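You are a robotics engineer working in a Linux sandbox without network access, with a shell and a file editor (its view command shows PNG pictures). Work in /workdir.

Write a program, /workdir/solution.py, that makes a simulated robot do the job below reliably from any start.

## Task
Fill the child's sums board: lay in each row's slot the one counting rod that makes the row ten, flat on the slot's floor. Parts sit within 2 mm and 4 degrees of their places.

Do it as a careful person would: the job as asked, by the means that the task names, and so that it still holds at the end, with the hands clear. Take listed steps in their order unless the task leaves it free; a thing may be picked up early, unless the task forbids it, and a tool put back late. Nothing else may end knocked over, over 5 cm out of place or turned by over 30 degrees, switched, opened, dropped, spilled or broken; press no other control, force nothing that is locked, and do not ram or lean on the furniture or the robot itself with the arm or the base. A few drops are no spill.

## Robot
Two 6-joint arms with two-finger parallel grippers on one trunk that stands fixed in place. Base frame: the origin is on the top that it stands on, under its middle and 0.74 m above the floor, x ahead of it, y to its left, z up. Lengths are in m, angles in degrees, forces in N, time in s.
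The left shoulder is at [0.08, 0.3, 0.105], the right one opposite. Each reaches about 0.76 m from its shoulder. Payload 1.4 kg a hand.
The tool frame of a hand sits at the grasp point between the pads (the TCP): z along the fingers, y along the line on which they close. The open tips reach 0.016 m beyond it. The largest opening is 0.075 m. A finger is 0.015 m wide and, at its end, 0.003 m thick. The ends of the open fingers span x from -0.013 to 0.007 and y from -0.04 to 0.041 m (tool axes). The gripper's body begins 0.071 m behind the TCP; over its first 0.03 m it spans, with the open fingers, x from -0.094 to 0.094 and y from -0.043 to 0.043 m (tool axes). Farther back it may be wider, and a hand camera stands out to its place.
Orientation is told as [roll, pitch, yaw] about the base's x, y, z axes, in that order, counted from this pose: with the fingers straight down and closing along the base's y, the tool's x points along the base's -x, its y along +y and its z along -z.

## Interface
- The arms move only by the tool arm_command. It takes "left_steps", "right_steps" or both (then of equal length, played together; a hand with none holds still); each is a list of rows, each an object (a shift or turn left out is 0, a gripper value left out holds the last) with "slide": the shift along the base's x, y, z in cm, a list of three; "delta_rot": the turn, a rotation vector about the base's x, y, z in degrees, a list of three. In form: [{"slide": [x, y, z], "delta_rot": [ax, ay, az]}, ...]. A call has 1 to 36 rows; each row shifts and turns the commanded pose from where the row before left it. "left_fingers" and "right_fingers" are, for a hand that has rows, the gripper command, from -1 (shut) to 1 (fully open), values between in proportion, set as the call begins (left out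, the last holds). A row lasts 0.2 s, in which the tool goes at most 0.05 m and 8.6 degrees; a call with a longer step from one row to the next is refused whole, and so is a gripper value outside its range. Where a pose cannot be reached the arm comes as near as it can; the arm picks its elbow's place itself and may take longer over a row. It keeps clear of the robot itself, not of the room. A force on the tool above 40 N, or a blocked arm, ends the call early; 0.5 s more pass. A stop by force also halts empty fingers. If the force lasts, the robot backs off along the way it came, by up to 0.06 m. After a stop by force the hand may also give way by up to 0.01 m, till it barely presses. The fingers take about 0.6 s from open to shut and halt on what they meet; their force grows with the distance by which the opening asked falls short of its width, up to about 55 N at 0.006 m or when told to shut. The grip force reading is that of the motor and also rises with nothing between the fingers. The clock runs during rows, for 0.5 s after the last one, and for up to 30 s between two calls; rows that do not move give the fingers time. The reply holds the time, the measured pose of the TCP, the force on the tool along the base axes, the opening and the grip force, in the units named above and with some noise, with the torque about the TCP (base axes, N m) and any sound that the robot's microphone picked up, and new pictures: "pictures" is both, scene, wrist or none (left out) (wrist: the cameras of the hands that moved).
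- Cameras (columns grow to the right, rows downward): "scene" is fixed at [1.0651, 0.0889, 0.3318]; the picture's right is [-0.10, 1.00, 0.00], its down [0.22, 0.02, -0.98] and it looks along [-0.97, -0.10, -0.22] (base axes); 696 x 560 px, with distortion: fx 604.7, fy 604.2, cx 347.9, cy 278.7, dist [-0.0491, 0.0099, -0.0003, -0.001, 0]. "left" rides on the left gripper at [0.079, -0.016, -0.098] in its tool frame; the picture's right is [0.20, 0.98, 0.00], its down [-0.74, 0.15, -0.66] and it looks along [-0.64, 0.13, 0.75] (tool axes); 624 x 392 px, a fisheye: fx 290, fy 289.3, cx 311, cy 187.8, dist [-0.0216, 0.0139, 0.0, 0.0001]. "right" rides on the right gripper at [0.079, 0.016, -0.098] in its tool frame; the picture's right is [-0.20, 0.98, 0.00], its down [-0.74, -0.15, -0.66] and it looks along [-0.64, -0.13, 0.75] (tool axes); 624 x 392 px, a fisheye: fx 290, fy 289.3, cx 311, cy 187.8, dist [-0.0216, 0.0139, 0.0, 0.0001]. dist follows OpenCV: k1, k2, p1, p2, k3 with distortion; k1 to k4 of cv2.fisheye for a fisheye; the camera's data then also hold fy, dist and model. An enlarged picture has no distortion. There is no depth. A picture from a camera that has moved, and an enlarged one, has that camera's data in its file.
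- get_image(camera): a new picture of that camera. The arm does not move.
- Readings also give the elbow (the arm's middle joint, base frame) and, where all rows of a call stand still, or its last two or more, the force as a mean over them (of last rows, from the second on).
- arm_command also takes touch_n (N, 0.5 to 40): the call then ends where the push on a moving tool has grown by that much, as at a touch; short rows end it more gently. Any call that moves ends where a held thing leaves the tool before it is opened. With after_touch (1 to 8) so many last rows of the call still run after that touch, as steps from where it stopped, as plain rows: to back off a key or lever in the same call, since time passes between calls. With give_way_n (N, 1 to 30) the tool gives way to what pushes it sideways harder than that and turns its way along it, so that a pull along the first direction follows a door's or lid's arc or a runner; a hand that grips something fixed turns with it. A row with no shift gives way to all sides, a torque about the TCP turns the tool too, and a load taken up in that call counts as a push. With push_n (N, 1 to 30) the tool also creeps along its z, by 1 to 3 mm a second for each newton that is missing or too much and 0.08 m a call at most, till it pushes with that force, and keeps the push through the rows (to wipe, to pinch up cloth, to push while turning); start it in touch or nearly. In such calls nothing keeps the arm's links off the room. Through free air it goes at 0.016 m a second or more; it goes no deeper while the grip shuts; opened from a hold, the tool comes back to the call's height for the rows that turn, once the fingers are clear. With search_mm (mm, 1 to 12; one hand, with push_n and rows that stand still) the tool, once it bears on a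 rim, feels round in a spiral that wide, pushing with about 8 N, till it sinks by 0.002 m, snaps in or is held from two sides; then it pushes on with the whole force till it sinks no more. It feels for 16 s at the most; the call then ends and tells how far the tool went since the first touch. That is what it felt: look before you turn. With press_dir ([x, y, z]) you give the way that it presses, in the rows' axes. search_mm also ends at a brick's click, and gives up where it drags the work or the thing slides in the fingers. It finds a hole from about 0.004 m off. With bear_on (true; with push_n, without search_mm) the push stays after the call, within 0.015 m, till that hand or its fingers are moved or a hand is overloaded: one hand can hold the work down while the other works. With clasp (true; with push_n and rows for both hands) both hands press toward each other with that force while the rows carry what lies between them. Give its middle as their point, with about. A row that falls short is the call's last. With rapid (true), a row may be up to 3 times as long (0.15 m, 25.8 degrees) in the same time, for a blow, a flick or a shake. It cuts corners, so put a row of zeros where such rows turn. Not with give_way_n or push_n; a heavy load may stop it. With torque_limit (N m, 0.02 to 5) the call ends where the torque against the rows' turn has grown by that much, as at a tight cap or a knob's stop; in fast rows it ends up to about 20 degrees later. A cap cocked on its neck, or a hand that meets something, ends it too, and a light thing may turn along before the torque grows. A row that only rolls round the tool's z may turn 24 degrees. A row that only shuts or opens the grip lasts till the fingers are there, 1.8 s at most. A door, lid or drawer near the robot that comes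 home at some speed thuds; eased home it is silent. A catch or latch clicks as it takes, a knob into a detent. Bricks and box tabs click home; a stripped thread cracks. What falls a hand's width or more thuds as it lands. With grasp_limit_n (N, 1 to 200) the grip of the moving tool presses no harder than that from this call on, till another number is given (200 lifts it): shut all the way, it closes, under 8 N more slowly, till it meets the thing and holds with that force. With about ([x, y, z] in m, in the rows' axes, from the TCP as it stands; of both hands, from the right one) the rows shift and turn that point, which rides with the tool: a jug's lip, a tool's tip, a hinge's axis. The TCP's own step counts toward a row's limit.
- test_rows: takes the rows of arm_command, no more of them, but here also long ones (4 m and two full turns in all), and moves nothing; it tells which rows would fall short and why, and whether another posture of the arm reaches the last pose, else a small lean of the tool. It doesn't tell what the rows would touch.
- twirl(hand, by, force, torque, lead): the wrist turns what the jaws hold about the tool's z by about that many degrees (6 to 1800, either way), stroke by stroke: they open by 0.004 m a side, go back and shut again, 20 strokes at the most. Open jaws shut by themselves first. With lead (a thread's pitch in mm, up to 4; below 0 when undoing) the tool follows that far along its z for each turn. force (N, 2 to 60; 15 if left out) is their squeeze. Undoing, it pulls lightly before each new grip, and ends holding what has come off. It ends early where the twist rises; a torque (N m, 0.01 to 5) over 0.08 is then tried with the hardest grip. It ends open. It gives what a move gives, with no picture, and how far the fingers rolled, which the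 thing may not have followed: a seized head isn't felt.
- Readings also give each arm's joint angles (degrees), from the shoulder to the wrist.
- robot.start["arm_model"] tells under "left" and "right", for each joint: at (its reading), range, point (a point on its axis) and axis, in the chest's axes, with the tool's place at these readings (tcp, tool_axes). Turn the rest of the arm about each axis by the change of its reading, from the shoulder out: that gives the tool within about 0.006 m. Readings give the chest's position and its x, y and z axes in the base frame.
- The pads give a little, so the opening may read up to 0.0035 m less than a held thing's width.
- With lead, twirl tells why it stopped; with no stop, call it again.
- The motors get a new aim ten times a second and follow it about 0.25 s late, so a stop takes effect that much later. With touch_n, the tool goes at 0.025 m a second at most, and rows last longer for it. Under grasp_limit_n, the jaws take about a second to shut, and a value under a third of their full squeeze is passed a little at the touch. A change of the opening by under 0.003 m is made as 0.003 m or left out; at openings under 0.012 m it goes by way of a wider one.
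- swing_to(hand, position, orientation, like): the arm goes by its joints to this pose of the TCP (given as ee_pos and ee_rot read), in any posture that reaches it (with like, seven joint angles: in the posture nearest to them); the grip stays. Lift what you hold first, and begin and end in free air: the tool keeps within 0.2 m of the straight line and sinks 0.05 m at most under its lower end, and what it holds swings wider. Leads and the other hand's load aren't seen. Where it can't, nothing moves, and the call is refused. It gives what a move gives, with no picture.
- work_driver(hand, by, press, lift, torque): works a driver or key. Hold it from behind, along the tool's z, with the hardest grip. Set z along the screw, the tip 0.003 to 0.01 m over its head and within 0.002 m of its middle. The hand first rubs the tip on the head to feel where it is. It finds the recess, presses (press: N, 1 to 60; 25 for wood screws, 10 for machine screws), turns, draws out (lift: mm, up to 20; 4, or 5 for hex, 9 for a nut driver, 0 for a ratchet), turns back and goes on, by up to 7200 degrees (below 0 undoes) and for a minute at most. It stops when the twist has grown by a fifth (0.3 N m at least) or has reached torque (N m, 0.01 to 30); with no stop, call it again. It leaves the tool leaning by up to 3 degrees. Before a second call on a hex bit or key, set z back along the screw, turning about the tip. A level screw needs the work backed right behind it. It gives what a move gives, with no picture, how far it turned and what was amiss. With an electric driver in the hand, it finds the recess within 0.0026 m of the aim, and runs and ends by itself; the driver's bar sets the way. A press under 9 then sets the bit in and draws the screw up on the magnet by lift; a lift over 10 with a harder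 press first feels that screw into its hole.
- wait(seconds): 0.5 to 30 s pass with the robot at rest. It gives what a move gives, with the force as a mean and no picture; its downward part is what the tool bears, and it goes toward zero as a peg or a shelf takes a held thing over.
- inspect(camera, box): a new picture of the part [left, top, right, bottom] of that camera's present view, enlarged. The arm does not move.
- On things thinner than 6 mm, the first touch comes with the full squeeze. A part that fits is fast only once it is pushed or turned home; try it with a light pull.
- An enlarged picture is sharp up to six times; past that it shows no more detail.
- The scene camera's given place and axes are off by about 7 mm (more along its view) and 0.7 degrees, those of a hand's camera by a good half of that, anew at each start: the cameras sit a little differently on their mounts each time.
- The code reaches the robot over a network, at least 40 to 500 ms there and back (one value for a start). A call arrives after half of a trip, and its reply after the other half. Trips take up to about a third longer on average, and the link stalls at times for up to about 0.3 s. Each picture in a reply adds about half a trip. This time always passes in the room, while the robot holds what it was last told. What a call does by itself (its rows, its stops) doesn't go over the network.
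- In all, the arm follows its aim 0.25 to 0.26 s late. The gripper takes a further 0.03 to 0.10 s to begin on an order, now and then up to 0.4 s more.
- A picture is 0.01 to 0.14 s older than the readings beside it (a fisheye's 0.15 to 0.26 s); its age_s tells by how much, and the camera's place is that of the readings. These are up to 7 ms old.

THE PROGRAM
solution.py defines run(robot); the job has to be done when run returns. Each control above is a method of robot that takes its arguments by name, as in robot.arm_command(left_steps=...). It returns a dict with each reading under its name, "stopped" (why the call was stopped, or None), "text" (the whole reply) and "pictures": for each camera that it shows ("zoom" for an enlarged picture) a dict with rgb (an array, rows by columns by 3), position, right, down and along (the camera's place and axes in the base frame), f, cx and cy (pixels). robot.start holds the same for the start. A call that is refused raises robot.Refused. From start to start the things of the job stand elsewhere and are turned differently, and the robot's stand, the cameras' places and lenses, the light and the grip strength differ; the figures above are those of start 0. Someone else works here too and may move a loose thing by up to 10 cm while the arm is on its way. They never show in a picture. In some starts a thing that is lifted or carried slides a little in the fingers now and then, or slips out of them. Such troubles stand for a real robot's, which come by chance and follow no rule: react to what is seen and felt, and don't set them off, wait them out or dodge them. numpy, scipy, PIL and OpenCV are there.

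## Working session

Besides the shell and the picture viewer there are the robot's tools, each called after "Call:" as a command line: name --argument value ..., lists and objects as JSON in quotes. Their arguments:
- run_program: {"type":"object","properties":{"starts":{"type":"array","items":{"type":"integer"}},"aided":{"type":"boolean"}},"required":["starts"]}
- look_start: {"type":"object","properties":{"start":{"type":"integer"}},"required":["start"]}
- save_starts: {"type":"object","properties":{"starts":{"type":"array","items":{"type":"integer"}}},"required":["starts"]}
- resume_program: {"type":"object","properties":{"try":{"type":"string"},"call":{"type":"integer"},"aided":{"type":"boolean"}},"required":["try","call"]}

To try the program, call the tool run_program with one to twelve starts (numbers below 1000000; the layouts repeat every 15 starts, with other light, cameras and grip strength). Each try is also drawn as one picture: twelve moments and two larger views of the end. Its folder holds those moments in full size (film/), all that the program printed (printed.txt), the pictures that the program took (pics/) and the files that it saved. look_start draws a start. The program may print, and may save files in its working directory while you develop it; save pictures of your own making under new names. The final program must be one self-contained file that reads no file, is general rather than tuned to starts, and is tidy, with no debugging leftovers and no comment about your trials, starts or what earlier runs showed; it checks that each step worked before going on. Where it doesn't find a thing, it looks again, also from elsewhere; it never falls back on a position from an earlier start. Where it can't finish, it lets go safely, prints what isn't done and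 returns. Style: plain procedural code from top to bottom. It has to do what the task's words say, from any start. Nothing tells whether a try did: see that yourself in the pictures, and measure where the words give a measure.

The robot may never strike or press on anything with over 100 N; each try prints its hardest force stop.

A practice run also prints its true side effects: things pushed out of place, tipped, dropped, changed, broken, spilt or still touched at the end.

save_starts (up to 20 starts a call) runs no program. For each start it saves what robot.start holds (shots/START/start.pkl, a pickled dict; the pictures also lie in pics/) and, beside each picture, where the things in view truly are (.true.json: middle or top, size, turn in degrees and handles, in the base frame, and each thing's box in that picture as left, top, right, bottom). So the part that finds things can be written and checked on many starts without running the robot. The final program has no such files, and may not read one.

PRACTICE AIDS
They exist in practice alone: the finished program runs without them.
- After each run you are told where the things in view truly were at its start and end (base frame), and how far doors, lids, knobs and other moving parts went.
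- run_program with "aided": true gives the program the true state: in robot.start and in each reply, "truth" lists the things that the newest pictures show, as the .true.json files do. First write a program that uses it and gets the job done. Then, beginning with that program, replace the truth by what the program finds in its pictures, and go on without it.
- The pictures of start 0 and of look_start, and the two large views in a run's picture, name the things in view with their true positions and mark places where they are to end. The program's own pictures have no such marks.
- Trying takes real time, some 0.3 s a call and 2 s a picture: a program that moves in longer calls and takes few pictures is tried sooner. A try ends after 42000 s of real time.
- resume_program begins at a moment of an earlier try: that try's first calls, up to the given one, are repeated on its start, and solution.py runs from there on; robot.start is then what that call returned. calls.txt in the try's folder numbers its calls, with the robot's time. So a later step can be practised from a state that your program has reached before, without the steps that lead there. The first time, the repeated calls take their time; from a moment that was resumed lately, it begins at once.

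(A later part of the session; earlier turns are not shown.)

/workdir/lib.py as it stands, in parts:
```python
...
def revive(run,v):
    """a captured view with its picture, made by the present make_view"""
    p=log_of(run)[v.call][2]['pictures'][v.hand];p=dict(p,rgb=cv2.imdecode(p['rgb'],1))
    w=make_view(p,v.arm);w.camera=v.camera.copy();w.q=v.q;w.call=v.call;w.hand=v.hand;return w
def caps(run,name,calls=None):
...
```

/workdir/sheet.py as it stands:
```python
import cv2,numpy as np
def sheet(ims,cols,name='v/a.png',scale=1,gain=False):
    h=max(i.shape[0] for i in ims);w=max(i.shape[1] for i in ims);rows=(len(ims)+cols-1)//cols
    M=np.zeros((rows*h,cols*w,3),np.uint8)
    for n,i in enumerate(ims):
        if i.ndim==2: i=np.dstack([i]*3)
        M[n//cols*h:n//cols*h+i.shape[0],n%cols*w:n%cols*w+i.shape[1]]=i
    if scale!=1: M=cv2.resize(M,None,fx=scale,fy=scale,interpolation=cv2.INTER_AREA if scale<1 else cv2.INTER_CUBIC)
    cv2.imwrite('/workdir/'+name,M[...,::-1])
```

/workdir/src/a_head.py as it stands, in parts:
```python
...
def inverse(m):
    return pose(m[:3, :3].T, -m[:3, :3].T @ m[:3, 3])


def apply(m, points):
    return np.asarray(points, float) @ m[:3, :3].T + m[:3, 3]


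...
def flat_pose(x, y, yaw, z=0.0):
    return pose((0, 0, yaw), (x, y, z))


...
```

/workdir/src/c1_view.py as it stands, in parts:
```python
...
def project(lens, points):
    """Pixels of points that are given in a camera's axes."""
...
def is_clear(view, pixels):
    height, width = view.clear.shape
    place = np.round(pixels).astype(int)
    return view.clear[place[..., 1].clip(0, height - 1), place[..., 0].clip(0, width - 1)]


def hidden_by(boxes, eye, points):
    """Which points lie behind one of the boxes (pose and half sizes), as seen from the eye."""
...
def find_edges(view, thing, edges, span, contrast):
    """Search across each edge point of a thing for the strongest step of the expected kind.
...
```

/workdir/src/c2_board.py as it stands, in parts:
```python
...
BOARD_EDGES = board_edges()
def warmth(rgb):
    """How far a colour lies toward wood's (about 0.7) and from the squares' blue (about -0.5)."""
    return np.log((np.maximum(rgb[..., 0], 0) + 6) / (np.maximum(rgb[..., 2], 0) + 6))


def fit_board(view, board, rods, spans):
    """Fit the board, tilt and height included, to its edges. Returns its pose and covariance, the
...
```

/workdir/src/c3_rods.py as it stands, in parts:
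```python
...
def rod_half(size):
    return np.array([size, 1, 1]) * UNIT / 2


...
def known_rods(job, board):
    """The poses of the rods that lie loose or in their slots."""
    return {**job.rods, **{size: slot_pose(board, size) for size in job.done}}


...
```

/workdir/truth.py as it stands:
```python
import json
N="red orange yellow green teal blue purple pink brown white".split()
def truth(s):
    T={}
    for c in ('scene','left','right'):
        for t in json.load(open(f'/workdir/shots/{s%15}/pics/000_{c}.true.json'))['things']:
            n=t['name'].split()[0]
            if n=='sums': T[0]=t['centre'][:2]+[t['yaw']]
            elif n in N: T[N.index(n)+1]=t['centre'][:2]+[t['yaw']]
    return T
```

View /workdir/v/a.png

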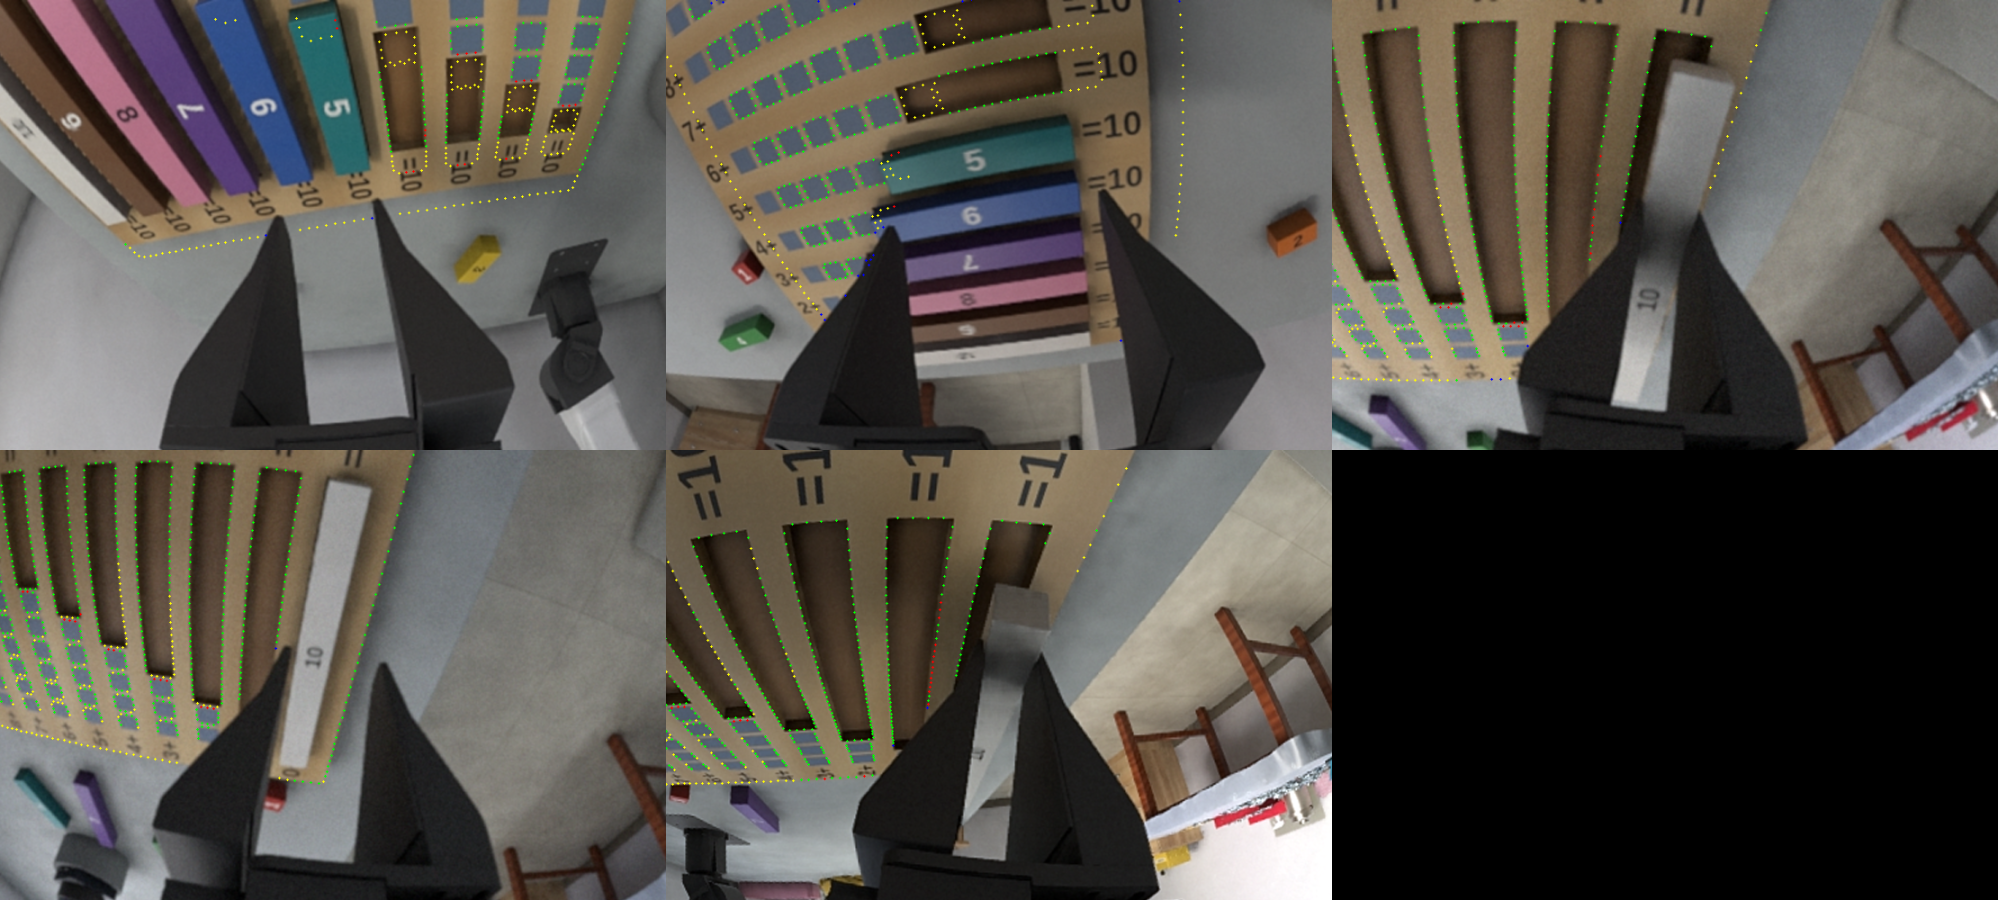

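```bash
cd /workdir && cat > t_b4.py <<'E'
from lib import *
RUNS=('013_start4','013_start5','013_start6','013_start7','013_start8','012_start2','013_start3')
D=[]
for run in RUNS:
    for i,(c,a,r,by) in enumerate(caps(run,'board_in')):
        job,v,needed=a[:3]
        if not needed or i%3 or r is None: continue
        v=revive(run,v);rods={**known_rods(job,job.board),**(a[3] if len(a)>3 else {})}
        f=max((fit_board(v,job.board@flat_pose(d,0,0),rods,(.005,.003,.002,.001)) for d in(0,-.018,.018)),key=lambda f:f.score if f else 0)
        b=f.pose;eye=v.camera[:3,3];E=BOARD_EDGES.copy();sight=apply(inverse(b),eye)-E[:,:3];dist=np.linalg.norm(sight,axis=1)
        facing=(E[:,9]<0)&((sight*E[:,6:9]).sum(1)<0);E[facing,2]=0;E[facing,9]=-2
        P=apply(b,E[:,:3]);gap=.0034*v.lens['f']/dist*np.hypot(sight[:,1],sight[:,2])/dist
        ok=is_clear(v,project(v.lens,apply(inverse(v.camera),P)))&(sight[:,2]>.22*dist)&~hidden_by([(rod,rod_half(k)+.002) for k,rod in rods.items()],eye,P)&((E[:,9]!=0)|(np.abs(E[:,4])<.5)|(gap>2.5))
        E=E[ok];keep={}
        def con(o,i_):
            keep['o'],keep['i']=o,i_;w=warmth(i_)-warmth(o);return np.where(E[:,9:]<0,w,np.where(E[:,9:]==0,-w,np.log((o[...,1]+6)/(i_[...,1]+6))))
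        px,n,sc,vis=find_edges(v,b,E,.001,con);m=keep['o'].shape[1]//2;o,i_=keep['o'][:,m],keep['i'][:,m]
        miss=((project(v.lens,apply(inverse(v.camera)@b,E[:,:3]))-px)*n).sum(1)
        D.append(np.c_[np.minimum(E[:,9],1),(sight[:,2]/dist)[ok],np.abs(E[:,4]),warmth(o),warmth(i_),sc,miss,np.log((o[:,1]+6)/(i_[:,1]+6)),np.log(i_[:,2]/o[:,2])][vis])
D=np.vstack(D)
for kind in(-2,-1,0,1):
  for lo,hi in((.22,.4),(.4,.6),(.6,1)):
    for cross in(0,1):
      d=D[(D[:,0]==kind)&(D[:,1]>lo)&(D[:,1]<=hi)&((D[:,2]>.5)==cross)]
      if len(d)>30: q=lambda j,p=(5,50,95):np.percentile(d[:,j],p);print(kind,lo,cross,len(d),'out',q(3),'in',q(4),'score',q(5,(5,20,50)),'miss',q(6,(10,50,90)),'dark',q(7),'blue',q(8,(5,50)))
E
time python t_b4.py
```

```text
-2 0.6 0 82 out [-0.02  0.01  0.05] in [0.27 0.3  0.34] score [0.27 0.29 0.32] miss [-1.1  -0.3   0.19] dark [-0.04  0.15  0.32] blue [-0.51 -0.33]
-2 0.6 1 320 out [0.02 0.08 0.16] in [0.28 0.35 0.41] score [0.21 0.25 0.29] miss [-1.43 -0.67  0.06] dark [-1.09 -0.4  -0.06] blue [-0.1   0.29]
-1 0.22 0 144 out [-0.06  0.03  0.23] in [0.25 0.42 0.47] score [0.24 0.3  0.38] miss [-0.16  0.09  0.32] dark [-0.47  0.01  0.13] blue [-0.39 -0.27]
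-1 0.22 1 358 out [-0.07  0.02  0.11] in [0.17 0.33 0.44] score [0.18 0.24 0.31] miss [-1.24  0.02  0.38] dark [-0.62  0.01  0.3 ] blue [-0.5 -0.2]
-1 0.4 0 1108 out [-0.03  0.02  0.08] in [0.3  0.42 0.49] score [0.3  0.33 0.38] miss [-0.09  0.08  0.24] dark [-0.31 -0.01  0.11] blue [-0.37 -0.22]
-1 0.4 1 1974 out [-0.03  0.03  0.09] in [0.24 0.37 0.45] score [0.23 0.3  0.34] miss [-0.91  0.04  0.31] dark [-0.32 -0.06  0.15] blue [-0.38 -0.16]
-1 0.6 0 1911 out [-0.    0.04  0.14] in [0.3  0.44 0.51] score [0.29 0.33 0.38] miss [-0.12  0.06  0.24] dark [-0.72 -0.14  0.05] blue [-0.31 -0.08]
-1 0.6 1 1073 out [0.01 0.05 0.11] in [0.35 0.41 0.47] score [0.3  0.33 0.36] miss [-0.15  0.02  0.21] dark [-0.47 -0.19 -0.01] blue [-0.24 -0.04]
0 0.22 0 226 out [0.2  0.26 0.43] in [-0.24 -0.18  0.06] score [0.23 0.32 0.44] miss [-0.08  0.06  0.19] dark [0.13 0.25 0.34] blue [-0.08  0.  ]
0 0.22 1 99 out [0.01 0.18 0.87] in [-0.23 -0.16  0.13] score [-0.    0.14  0.34] miss [-0.35 -0.05  0.8 ] dark [-0.63  0.19  0.31] blue [-0.16 -0.04]
0 0.4 0 4266 out [0.22 0.3  0.42] in [-0.27 -0.19 -0.03] score [0.32 0.41 0.5 ] miss [-0.09  0.05  0.18] dark [0.19 0.26 0.35] blue [-0.06  0.03]
0 0.4 1 3151 out [0.08 0.18 0.33] in [-0.26 -0.17 -0.01] score [0.18 0.3  0.38] miss [-0.5  -0.18  0.13] dark [0.02 0.21 0.3 ] blue [-0.11 -0.02]
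0 0.6 0 9143 out [0.28 0.36 0.43] in [-0.26 -0.21 -0.14] score [0.46 0.51 0.57] miss [-0.08  0.06  0.21] dark [0.19 0.26 0.35] blue [-0.03  0.08]
0 0.6 1 8954 out [0.18 0.32 0.4 ] in [-0.25 -0.18 -0.1 ] score [0.37 0.43 0.5 ] miss [-0.41 -0.06  0.23] dark [0.06 0.23 0.32] blue [-0.05  0.06]
1 0.22 0 98 out [0.38 0.42 0.47] in [0.37 0.63 0.93] score [0.37 0.52 0.88] miss [-0.24 -0.01  0.21] dark [0.3  0.85 1.43] blue [-2.1  -1.07]
1 0.4 0 2087 out [0.32 0.43 0.5 ] in [0.48 0.65 0.81] score [0.47 0.66 0.81] miss [-0.3  -0.05  0.13] dark [0.44 0.79 1.23] blue [-1.73 -1.04]
1 0.4 1 602 out [-0.01  0.4   0.48] in [0.47 0.61 0.88] score [0.44 0.62 0.8 ] miss [-0.34 -0.09  0.2 ] dark [0.41 0.78 1.55] blue [-2.5  -1.09]
1 0.6 0 13202 out [0.3  0.4  0.51] in [0.32 0.61 0.8 ] score [0.31 0.6  0.8 ] miss [-0.26  0.01  0.24] dark [0.26 0.78 1.32] blue [-1.92 -1.  ]
1 0.6 1 2442 out [0.13 0.32 0.48] in [0.45 0.66 0.98] score [0.55 0.74 0.99] miss [-0.28 -0.04  0.25] dark [0.53 0.97 1.61] blue [-2.68 -1.35]/workdir/t_b4.py:19: RuntimeWarning: divide by zero encountered in log
  D.append(np.c_[np.minimum(E[:,9],1),(sight[:,2]/dist)[ok],np.abs(E[:,4]),warmth(o),warmth(i_),sc,miss,np.log((o[:,1]+6)/(i_[:,1]+6)),np.log(i_[:,2]/o[:,2])][vis])

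real	0m11.518s
user	0m10.002s
sys	0m0.635s
```

```bash
cd /workdir && wc -l src/*.py && cat build.sh && cat src/a_head.py src/b_arm.py
```

```text
  147 src/a_head.py
  221 src/b_arm.py
  207 src/c1_view.py
  196 src/c2_board.py
  219 src/c3_rods.py
  106 src/d1_room.py
  154 src/d2_plan.py
  113 src/e_find.py
  239 src/f_job.py
 1602 total
#!/bin/bash
cd /workdir; cat src/*.py > solution.py
[ "$1" = final ] || cat x_debug.py >> solution.py
python -c "import ast;ast.parse(open('solution.py').read())"
"""Fill the sums board: lay the counting rod of length 10 - n in the slot of row n."""
from itertools import product
from types import SimpleNamespace as Record

import cv2
import numpy as np
from scipy import ndimage
from scipy.optimize import least_squares
from scipy.spatial.transform import Rotation

# The job's things, in metres. The board's frame lies on the table under its middle, with x along
# the rows toward "=10". A rod's frame lies at its middle, with x along it.
UNIT = 0.018
ROW_PITCH = 0.030
BOARD_HALF = (0.124, 0.160)
BOARD_TOP = 0.016
SLOT_FLOOR = 0.009
SLOT_END = 0.084
SLOT_PLAY = 0.0004
FIRST_SQUARE = -0.0875
SQUARE_HALF = 0.0072
SQUARE_TOP = BOARD_TOP + 0.0006
NUMERAL_HALF = 0.004
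WORK_HALF_WIDTH = 0.40
WORK_FRONT = -0.21
NAMES = dict(enumerate("red orange yellow green teal blue purple pink brown white".split(), 1))
WHITE = 10
TINTS = {1: (0.75, -0.03), 2: (0.57, -0.68), 3: (0.17, -1.05), 4: (-0.6, -0.55), 5: (-0.78, 0.03),
         6: (-0.42, 0.52), 7: (0.32, 0.6), 8: (0.43, 0.16), 9: (0.32, -0.24), 10: (0.02, -0.02)}
OTHER_TINTS = [(0.16, -0.29), (0.24, -0.36), (-0.12, 0.15)]

# The robot.
JOINTS = [0, 1, 3, 4, 5, 6]
DEAD_BAND = np.array([0.42, 0.9, 0.6, 0.8, 0.5, 0.55])
BACKLASH = np.array([0.22, 0.1, 0.1, 0.1, 0.1, 0.1])
STIFFNESS = np.radians([80, 80, 80, 10, 10, 10])
FULL_OPENING = 0.075
TIP_REACH = 0.016
PICK_OPENING = 0.032
TIGHT_OPENING = 0.026
MAX_REACH = 0.055
PITCHES = (0, -8, 8, -16, 16, -24, 24)
ROLLS = (0, -8, 8, -16, 16, -24, 24)
HOVER = 0.045
PARK = np.array([0.0, -15, 55, 85, 90, 0])
LOOK = np.array([0.0, -10, 95, 85, 90, 0])
BASE_HALF = np.array([0.035, 0.1, 0.07])
HAND_BALLS = np.array([(x, side * y, z, radius) for side in (-1, 1) for x, y, z, radius in (
    (0, 0.018, 0.012, 0.007), (-0.02, 0.022, -0.03, 0.015), (0.09, 0.02, -0.09, 0.008), (0, 0.03, -0.06, 0.014),
    (-0.04, 0.03, -0.061, 0.015), (-0.079, 0.029, -0.062, 0.017), (-0.026, 0, -0.077, 0.043), (-0.044, 0, -0.135, 0.034))])
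FINGER_PARTS = [[(x, y, z) for xs, thick, z in part for x in xs for y in (0, thick)] for part in (
    (((-0.0075, 0.006), 0.0025, 0.016), ((-0.026, 0.006), 0.0062, -0.009)),
    (((-0.026, 0.006), 0.0062, -0.009), ((-0.052, 0.006), 0.022, -0.044), ((-0.094, 0.006), 0.024, -0.062)))]
FINGER_LINES = (((-0.0105, 0.0003, 0.012), (-0.0353, 0.0003, -0.022), (1, 0, 0)),
                ((0.006, 0.0028, 0.014), (0.006, 0.0052, 0.0), (0, -1, 0)),
                ((0.006, 0.0065, -0.010), (0.006, 0.0129, -0.026), (0, -1, 0)),
                ((0.005, 0.0003, 0.016), (-0.003, 0.0003, 0.016), (0, 0, -1)))
GRIPPER_BODY = [(x, y, z) for x in (-0.094, 0.002) for y in (-0.046, 0.046) for z in (-0.062, -0.1)]
READ_AS_ZERO = np.diag([-1.0, 1.0, -1.0])
FINGERS_DOWN = np.diag([1.0, -1.0, -1.0])
MOST_TRIES = 10

# The way into a slot, led by the rod's lowest corner. Each station has that corner's place from the
# slot's top corner (mm toward the end wall, toward the side wall, up), the shares of the full roll
# and pitch, the force along those same axes (N), and where it acts (1 at the end, 0 at the middle).
AIM = (-6, -6, 5)
AIM_TOLERANCE = np.array([3, 2, 0.8, 0.0022, 0.002, 0.004])
INSERTION = [((-6, -6, -6), 1, 1, (0, 0, 0), 1),     # dip the corner into the slot
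             ((-6, -6, -3), 1, 1, (0, 0, -5), 1),
             ((1, -6, -3), 1, 1, (4.2, 0, -5), 1),   # slide to the end wall
             ((1, -6, -3), 1, 0, (3, 0, -6), 0),     # lower the other end
             ((0, 1, -5), 1, 0, (1, 3.7, -5), 0),    # slide to the side wall
             ((0, 0, -7), 0, 0, (0, 2, -8), 0),      # roll flat onto the floor
             ((0, 0, -12), 0, 0, (0, 0, 0), 0)]      # ease off


# ---------------------------------------------------------------- poses

def pose(turn=(0, 0, 0), shift=(0, 0, 0)):
    """A 4 x 4 pose from a rotation (matrix, or vector in degrees) and a shift."""
    m = np.eye(4)
    turn = np.asarray(turn, float)
    m[:3, :3] = turn if turn.ndim == 2 else cv2.Rodrigues(np.radians(turn))[0]
    m[:3, 3] = shift
    return m


def inverse(m):
    return pose(m[:3, :3].T, -m[:3, :3].T @ m[:3, 3])


def apply(m, points):
    return np.asarray(points, float) @ m[:3, :3].T + m[:3, 3]


def turn_of(m):
    """The rotation vector of a pose, in degrees."""
    return Rotation.from_matrix(m[:3, :3]).as_rotvec(degrees=True)


def heading(vector):
    return np.degrees(np.arctan2(vector[1], vector[0]))


def wrap(angle, period=360.0):
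    return (angle + period / 2) % period - period / 2


def flat_pose(x, y, yaw, z=0.0):
    return pose((0, 0, yaw), (x, y, z))


def blend(a, b, share):
    """The pose that lies this share of the way from a to b."""
    turn = pose(turn_of(b @ inverse(a)) * share)[:3, :3]
    return pose(turn @ a[:3, :3], a[:3, 3] + share * (b[:3, 3] - a[:3, 3]))


def turned_about(turn, point):
    return pose(turn, point) @ pose(shift=-np.asarray(point, float))


def six_numbers(m):
    return np.r_[turn_of(m), m[:3, 3]]


def raised(m, height):
    return pose(shift=(0, 0, height)) @ m


def far_apart(a, b, angle=10):
    """Whether two poses differ by more than small errors of sight explain."""
    return np.linalg.norm((a - b)[:3, 3]) > 0.012 or np.linalg.norm(turn_of(inverse(a) @ b)) > angle


def box_distance(box, half, points):
    """Distance of points from a box with this pose and these half sizes; below zero inside it."""
    beyond = np.abs(apply(inverse(box), points)) - half
    return np.linalg.norm(np.maximum(beyond, 0), axis=-1) + np.minimum(beyond.max(-1), 0)


def segment_distance(start, end, points):
    way = np.subtract(end, start)
    shares = np.clip((points - start) @ way / (way @ way), 0, 1)
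    return np.linalg.norm(points - start - shares[:, None] * way, axis=1)


# ---------------------------------------------------------------- the arms' geometry

def make_arm(robot, name, errors):
    """An arm's geometry and state. Its errors are six joint offsets, the sag of three joints, the
    tilt and shift of its stand, and the turn of its camera about the fingertips."""
    model = robot.start["arm_model"][name]
    chest = np.array(robot.start["chest position"])
    axes = np.array(model["axis"], float)[JOINTS]
    tool_axes = Rotation.from_matrix(np.array(model["tool_axes"]).T).as_matrix()
    arm = Record(robot=robot, name=name,
                 at=np.array(model["at"])[JOINTS], limits=np.array(model["range"])[JOINTS],
                 points=np.array(model["point"])[JOINTS] + chest,
                 axes=axes / np.linalg.norm(axes, axis=1)[:, None],
                 tool=pose(tool_axes, np.array(model["tcp"]) + chest),
                 errors=errors, lag=np.outer((-1, 1), DEAD_BAND + BACKLASH), push=np.zeros(6),
                 q=np.array(robot.start[name + "_joint angles"])[JOINTS], finger_fits=[])
    arm.base, arm.parked_joints = arm.points[0, :2], chain(arm, PARK)[2]
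    arm.mount = inverse(read_pose(arm, robot.start)) @ camera_pose(robot.start["pictures"][name])
    take_readings(arm, robot.start)
    arm.command = read_pose(arm, robot.start)
    arm.goal = arm.q.copy()
    return arm


def chain(arm, q):
    """The tool's pose, and each joint's axis and place, at the joint angles q."""
    m = np.eye(4)
    axes, points = np.zeros((6, 3)), np.zeros((6, 3))
    for j in range(6):
        axes[j], points[j] = m[:3, :3] @ arm.axes[j], apply(m, arm.points[j])
        step = pose(arm.axes[j] * (q[j] - arm.at[j]))
        step[:3, 3] = arm.points[j] - step[:3, :3] @ arm.points[j]
        m = m @ step
    return m @ arm.tool, axes, points


def jacobian(tool, axes, points):
    """Metres and radians of the tool for each radian of the joints."""
    return np.vstack([np.cross(axes, tool[:3, 3] - points).T, axes.T])


def bend(arm, q):
    """By how much the true joint angles exceed the read ones: fixed offsets and sag."""
    tool, axes, points = chain(arm, q)
    hand = apply(tool, (-0.04, 0, -0.14))
    return arm.errors[:6] - np.r_[0, arm.errors[6:9], 0, 0] * np.cross(axes, hand - points)[:, 2]


def stand_pose(arm):
    return pose((*arm.errors[9:11], 0), arm.errors[11:14])


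def true_tool(arm, q):
    return stand_pose(arm) @ chain(arm, q + bend(arm, q))[0]


def true_mount(arm):
    return turned_about(arm.errors[14:17], (0, 0, TIP_REACH)) @ arm.mount


def solve(arm, target, q=None):
    """Joint readings that truly put the tool at the target, or None where there are none."""
    if q is None:
        q = arm.at + np.array([0, -5, 20, -15, 0, 0])
        wrist = apply(target, (-0.044, 0, -0.15))
        swing = wrap(heading(wrist[:2] - arm.base) - heading(arm.points[3, :2] - arm.base))
        q[0] += swing * arm.axes[0, 2]
        q[5] += wrap(heading(target[:3, 0]) - heading(arm.tool[:3, 0]) - swing) * arm.axes[5, 2]
    q, target = q + bend(arm, q), inverse(stand_pose(arm)) @ target
    for _ in range(40):
        tool, axes, points = chain(arm, q)
        miss = np.r_[target[:3, 3] - tool[:3, 3], np.radians(turn_of(target @ inverse(tool)))]
        if np.abs(miss).max() < 1e-5:
            return q - bend(arm, q - bend(arm, q))
        step = np.degrees(np.linalg.lstsq(jacobian(tool, axes, points), miss, rcond=1e-4)[0])
        q = q + step * min(1.0, 20 / np.abs(step).max())
    return None


def joint_margin(arm, q):
    return min((q - arm.limits[:, 0]).min(), (arm.limits[:, 1] - q).min())


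# ---------------------------------------------------------------- moving

def read_pose(arm, reply):
    turn = Rotation.from_euler("xyz", reply[arm.name + "_ee_rot"], degrees=True).as_matrix()
    return pose(turn @ READ_AS_ZERO, reply[arm.name + "_ee_pos"])


def take_readings(arm, reply):
    """Note the opening and the joint angles behind their backlash, sharpened by the finer reading
    of the tool's place."""
    q = np.array(reply[arm.name + "_joint angles"])[JOINTS]
    tool, axes, points = chain(arm, q)
    lever = np.radians(jacobian(tool, axes, points)[:3])
    miss = np.array(reply[arm.name + "_ee_pos"]) - tool[:3, 3]
    q = q + lever.T @ np.linalg.solve(lever @ lever.T + 1e-5 * np.eye(3), miss)
    arm.q = np.clip(arm.q, q - BACKLASH, q + BACKLASH)
    arm.opening = reply[arm.name + "_opening"]


def rows_along(arm, poses):
    rows, last = [], arm.command
    for m in poses:
        rows.append({"slide": (100 * (m[:3, 3] - last[:3, 3])).tolist(),
                     "delta_rot": turn_of(m @ inverse(last)).tolist()})
        last = m
    return rows


def settle(arm, reply):
    """After a stop the commanded pose is unknown: set it to where the arm has got to."""
    name = arm.name
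    arm.command = read_pose(arm, reply)
    try:
        take_readings(arm, arm.robot.swing_to(
            hand=name, position=list(reply[name + "_ee_pos"]), orientation=list(reply[name + "_ee_rot"]),
            like=list(reply[name + "_joint angles"])))
    except arm.robot.Refused:
        pass
    arm.goal, arm.push = arm.q.copy(), np.zeros(6)
    reply["pictures"] = {}


def play(arm, path, opening=None, picture=False):
    """Run through a list of joint angles, one a row, leading each joint by its friction's lag.

    Returns the reply; its "stopped" tells if the arm did not get through.
    """
    poses, last = [], arm.goal
    for q in path + path[-1:] * picture:
        arm.push = np.clip(arm.push + (q - last) / 0.12, -1, 1)
        lead = arm.lag.mean(0) + arm.push * (arm.lag[1] - arm.lag[0]) / 2
        poses.append(chain(arm, np.clip(q + lead, arm.limits[:, 0] + 1.5, arm.limits[:, 1] - 1.5))[0])
        last = q
    for first in range(0, len(poses), 36):
        part = poses[first:first + 36]
        call = {arm.name + "_steps": rows_along(arm, part)}
        if opening is not None:
            call[arm.name + "_fingers"] = 2 * opening / FULL_OPENING - 1
        if picture and first + 36 >= len(poses):
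            call["pictures"] = "wrist"
        reply = arm.robot.arm_command(**call)
        take_readings(arm, reply)
        arm.command, arm.goal = part[-1], last
        if reply["stopped"] or "short" in reply["text"]:
            reply["stopped"] = reply["stopped"] or "fell short"
            settle(arm, reply)
            break
    return reply


def eased(count):
    """Shares of the way for a move of so many rows that starts and ends gently."""
    return 0.5 - 0.5 * np.cos(np.pi * np.arange(1, count + 1) / count)


def rows_needed(a, b, speed):
    """How many rows an eased move between two poses takes, at so many metres a row."""
    return 1.6 * max(np.linalg.norm(b[:3, 3] - a[:3, 3]) / speed,
                     np.linalg.norm(turn_of(b @ inverse(a))) / min(6.0, 400 * speed))


def swing_path(arm, start, end):
    """Joint angles from start to end, evenly in each joint."""
    stations = [chain(arm, start + s * (end - start))[0] for s in np.linspace(0, 1, 9)]
    count = 8 * max(rows_needed(a, b, 0.035) for a, b in zip(stations, stations[1:]))
    return [start + s * (end - start) for s in eased(max(3, int(np.ceil(count))))]


def line_path(arm, start, target, speed, least=3):
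    """Joint angles that take the tool straight from the joint angles start to a true pose."""
    origin, path = true_tool(arm, start), [start]
    for share in eased(int(np.ceil(max(least, rows_needed(origin, target, speed))))):
        q = solve(arm, blend(origin, target, share), path[-1])
        if q is None:
            break
        path.append(q)
    return path[1:] or path


def swing(arm, stations, opening=None, picture=False):
    """Go through free air by way of these joint angles."""
    arm.goal = arm.q.copy()
    path = [q for start, end in zip([arm.q] + stations, stations) for q in swing_path(arm, start, end)]
    return play(arm, path, opening, picture)


def glide(arm, target, speed=0.008, opening=None, picture=False):
    """Go straight through free air to a true pose, and learn the joints' lag from what is left."""
    start = arm.goal = arm.q.copy()
    reply = play(arm, line_path(arm, start, target, speed), opening, picture)
    for j in np.flatnonzero(np.abs(arm.goal - start) > 0.7):
        side = int(arm.goal[j] > start[j])
        arm.lag[side, j] += 0.4 * np.clip(arm.goal[j] - arm.q[j], -0.4, 0.4)
    return reply


def winding(arm, q, force, point):
    """How far the soft joints must be led past q for a point of the tool to exert a force."""
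    tool, axes, points = chain(arm, q)
    return np.cross(axes, apply(tool, point) - points) @ force / STIFFNESS


def bear(arm, stations):
    """Go through stations in touch with the work: each a true pose, a force and its point."""
    arm.goal = arm.q.copy()
    start, before, path = arm.q, np.zeros(6), []
    for target, force, point in stations:
        after = winding(arm, start, force, point)
        way = line_path(arm, start, target, 0.004, max(3, np.abs(after - before).max()))
        path += [q + before + share * (after - before) for q, share in zip(way, eased(len(way)))]
        start, before = way[-1], after
    return play(arm, path)


def set_fingers(arm, opening):
    return play(arm, [arm.goal] * 3, opening)
```

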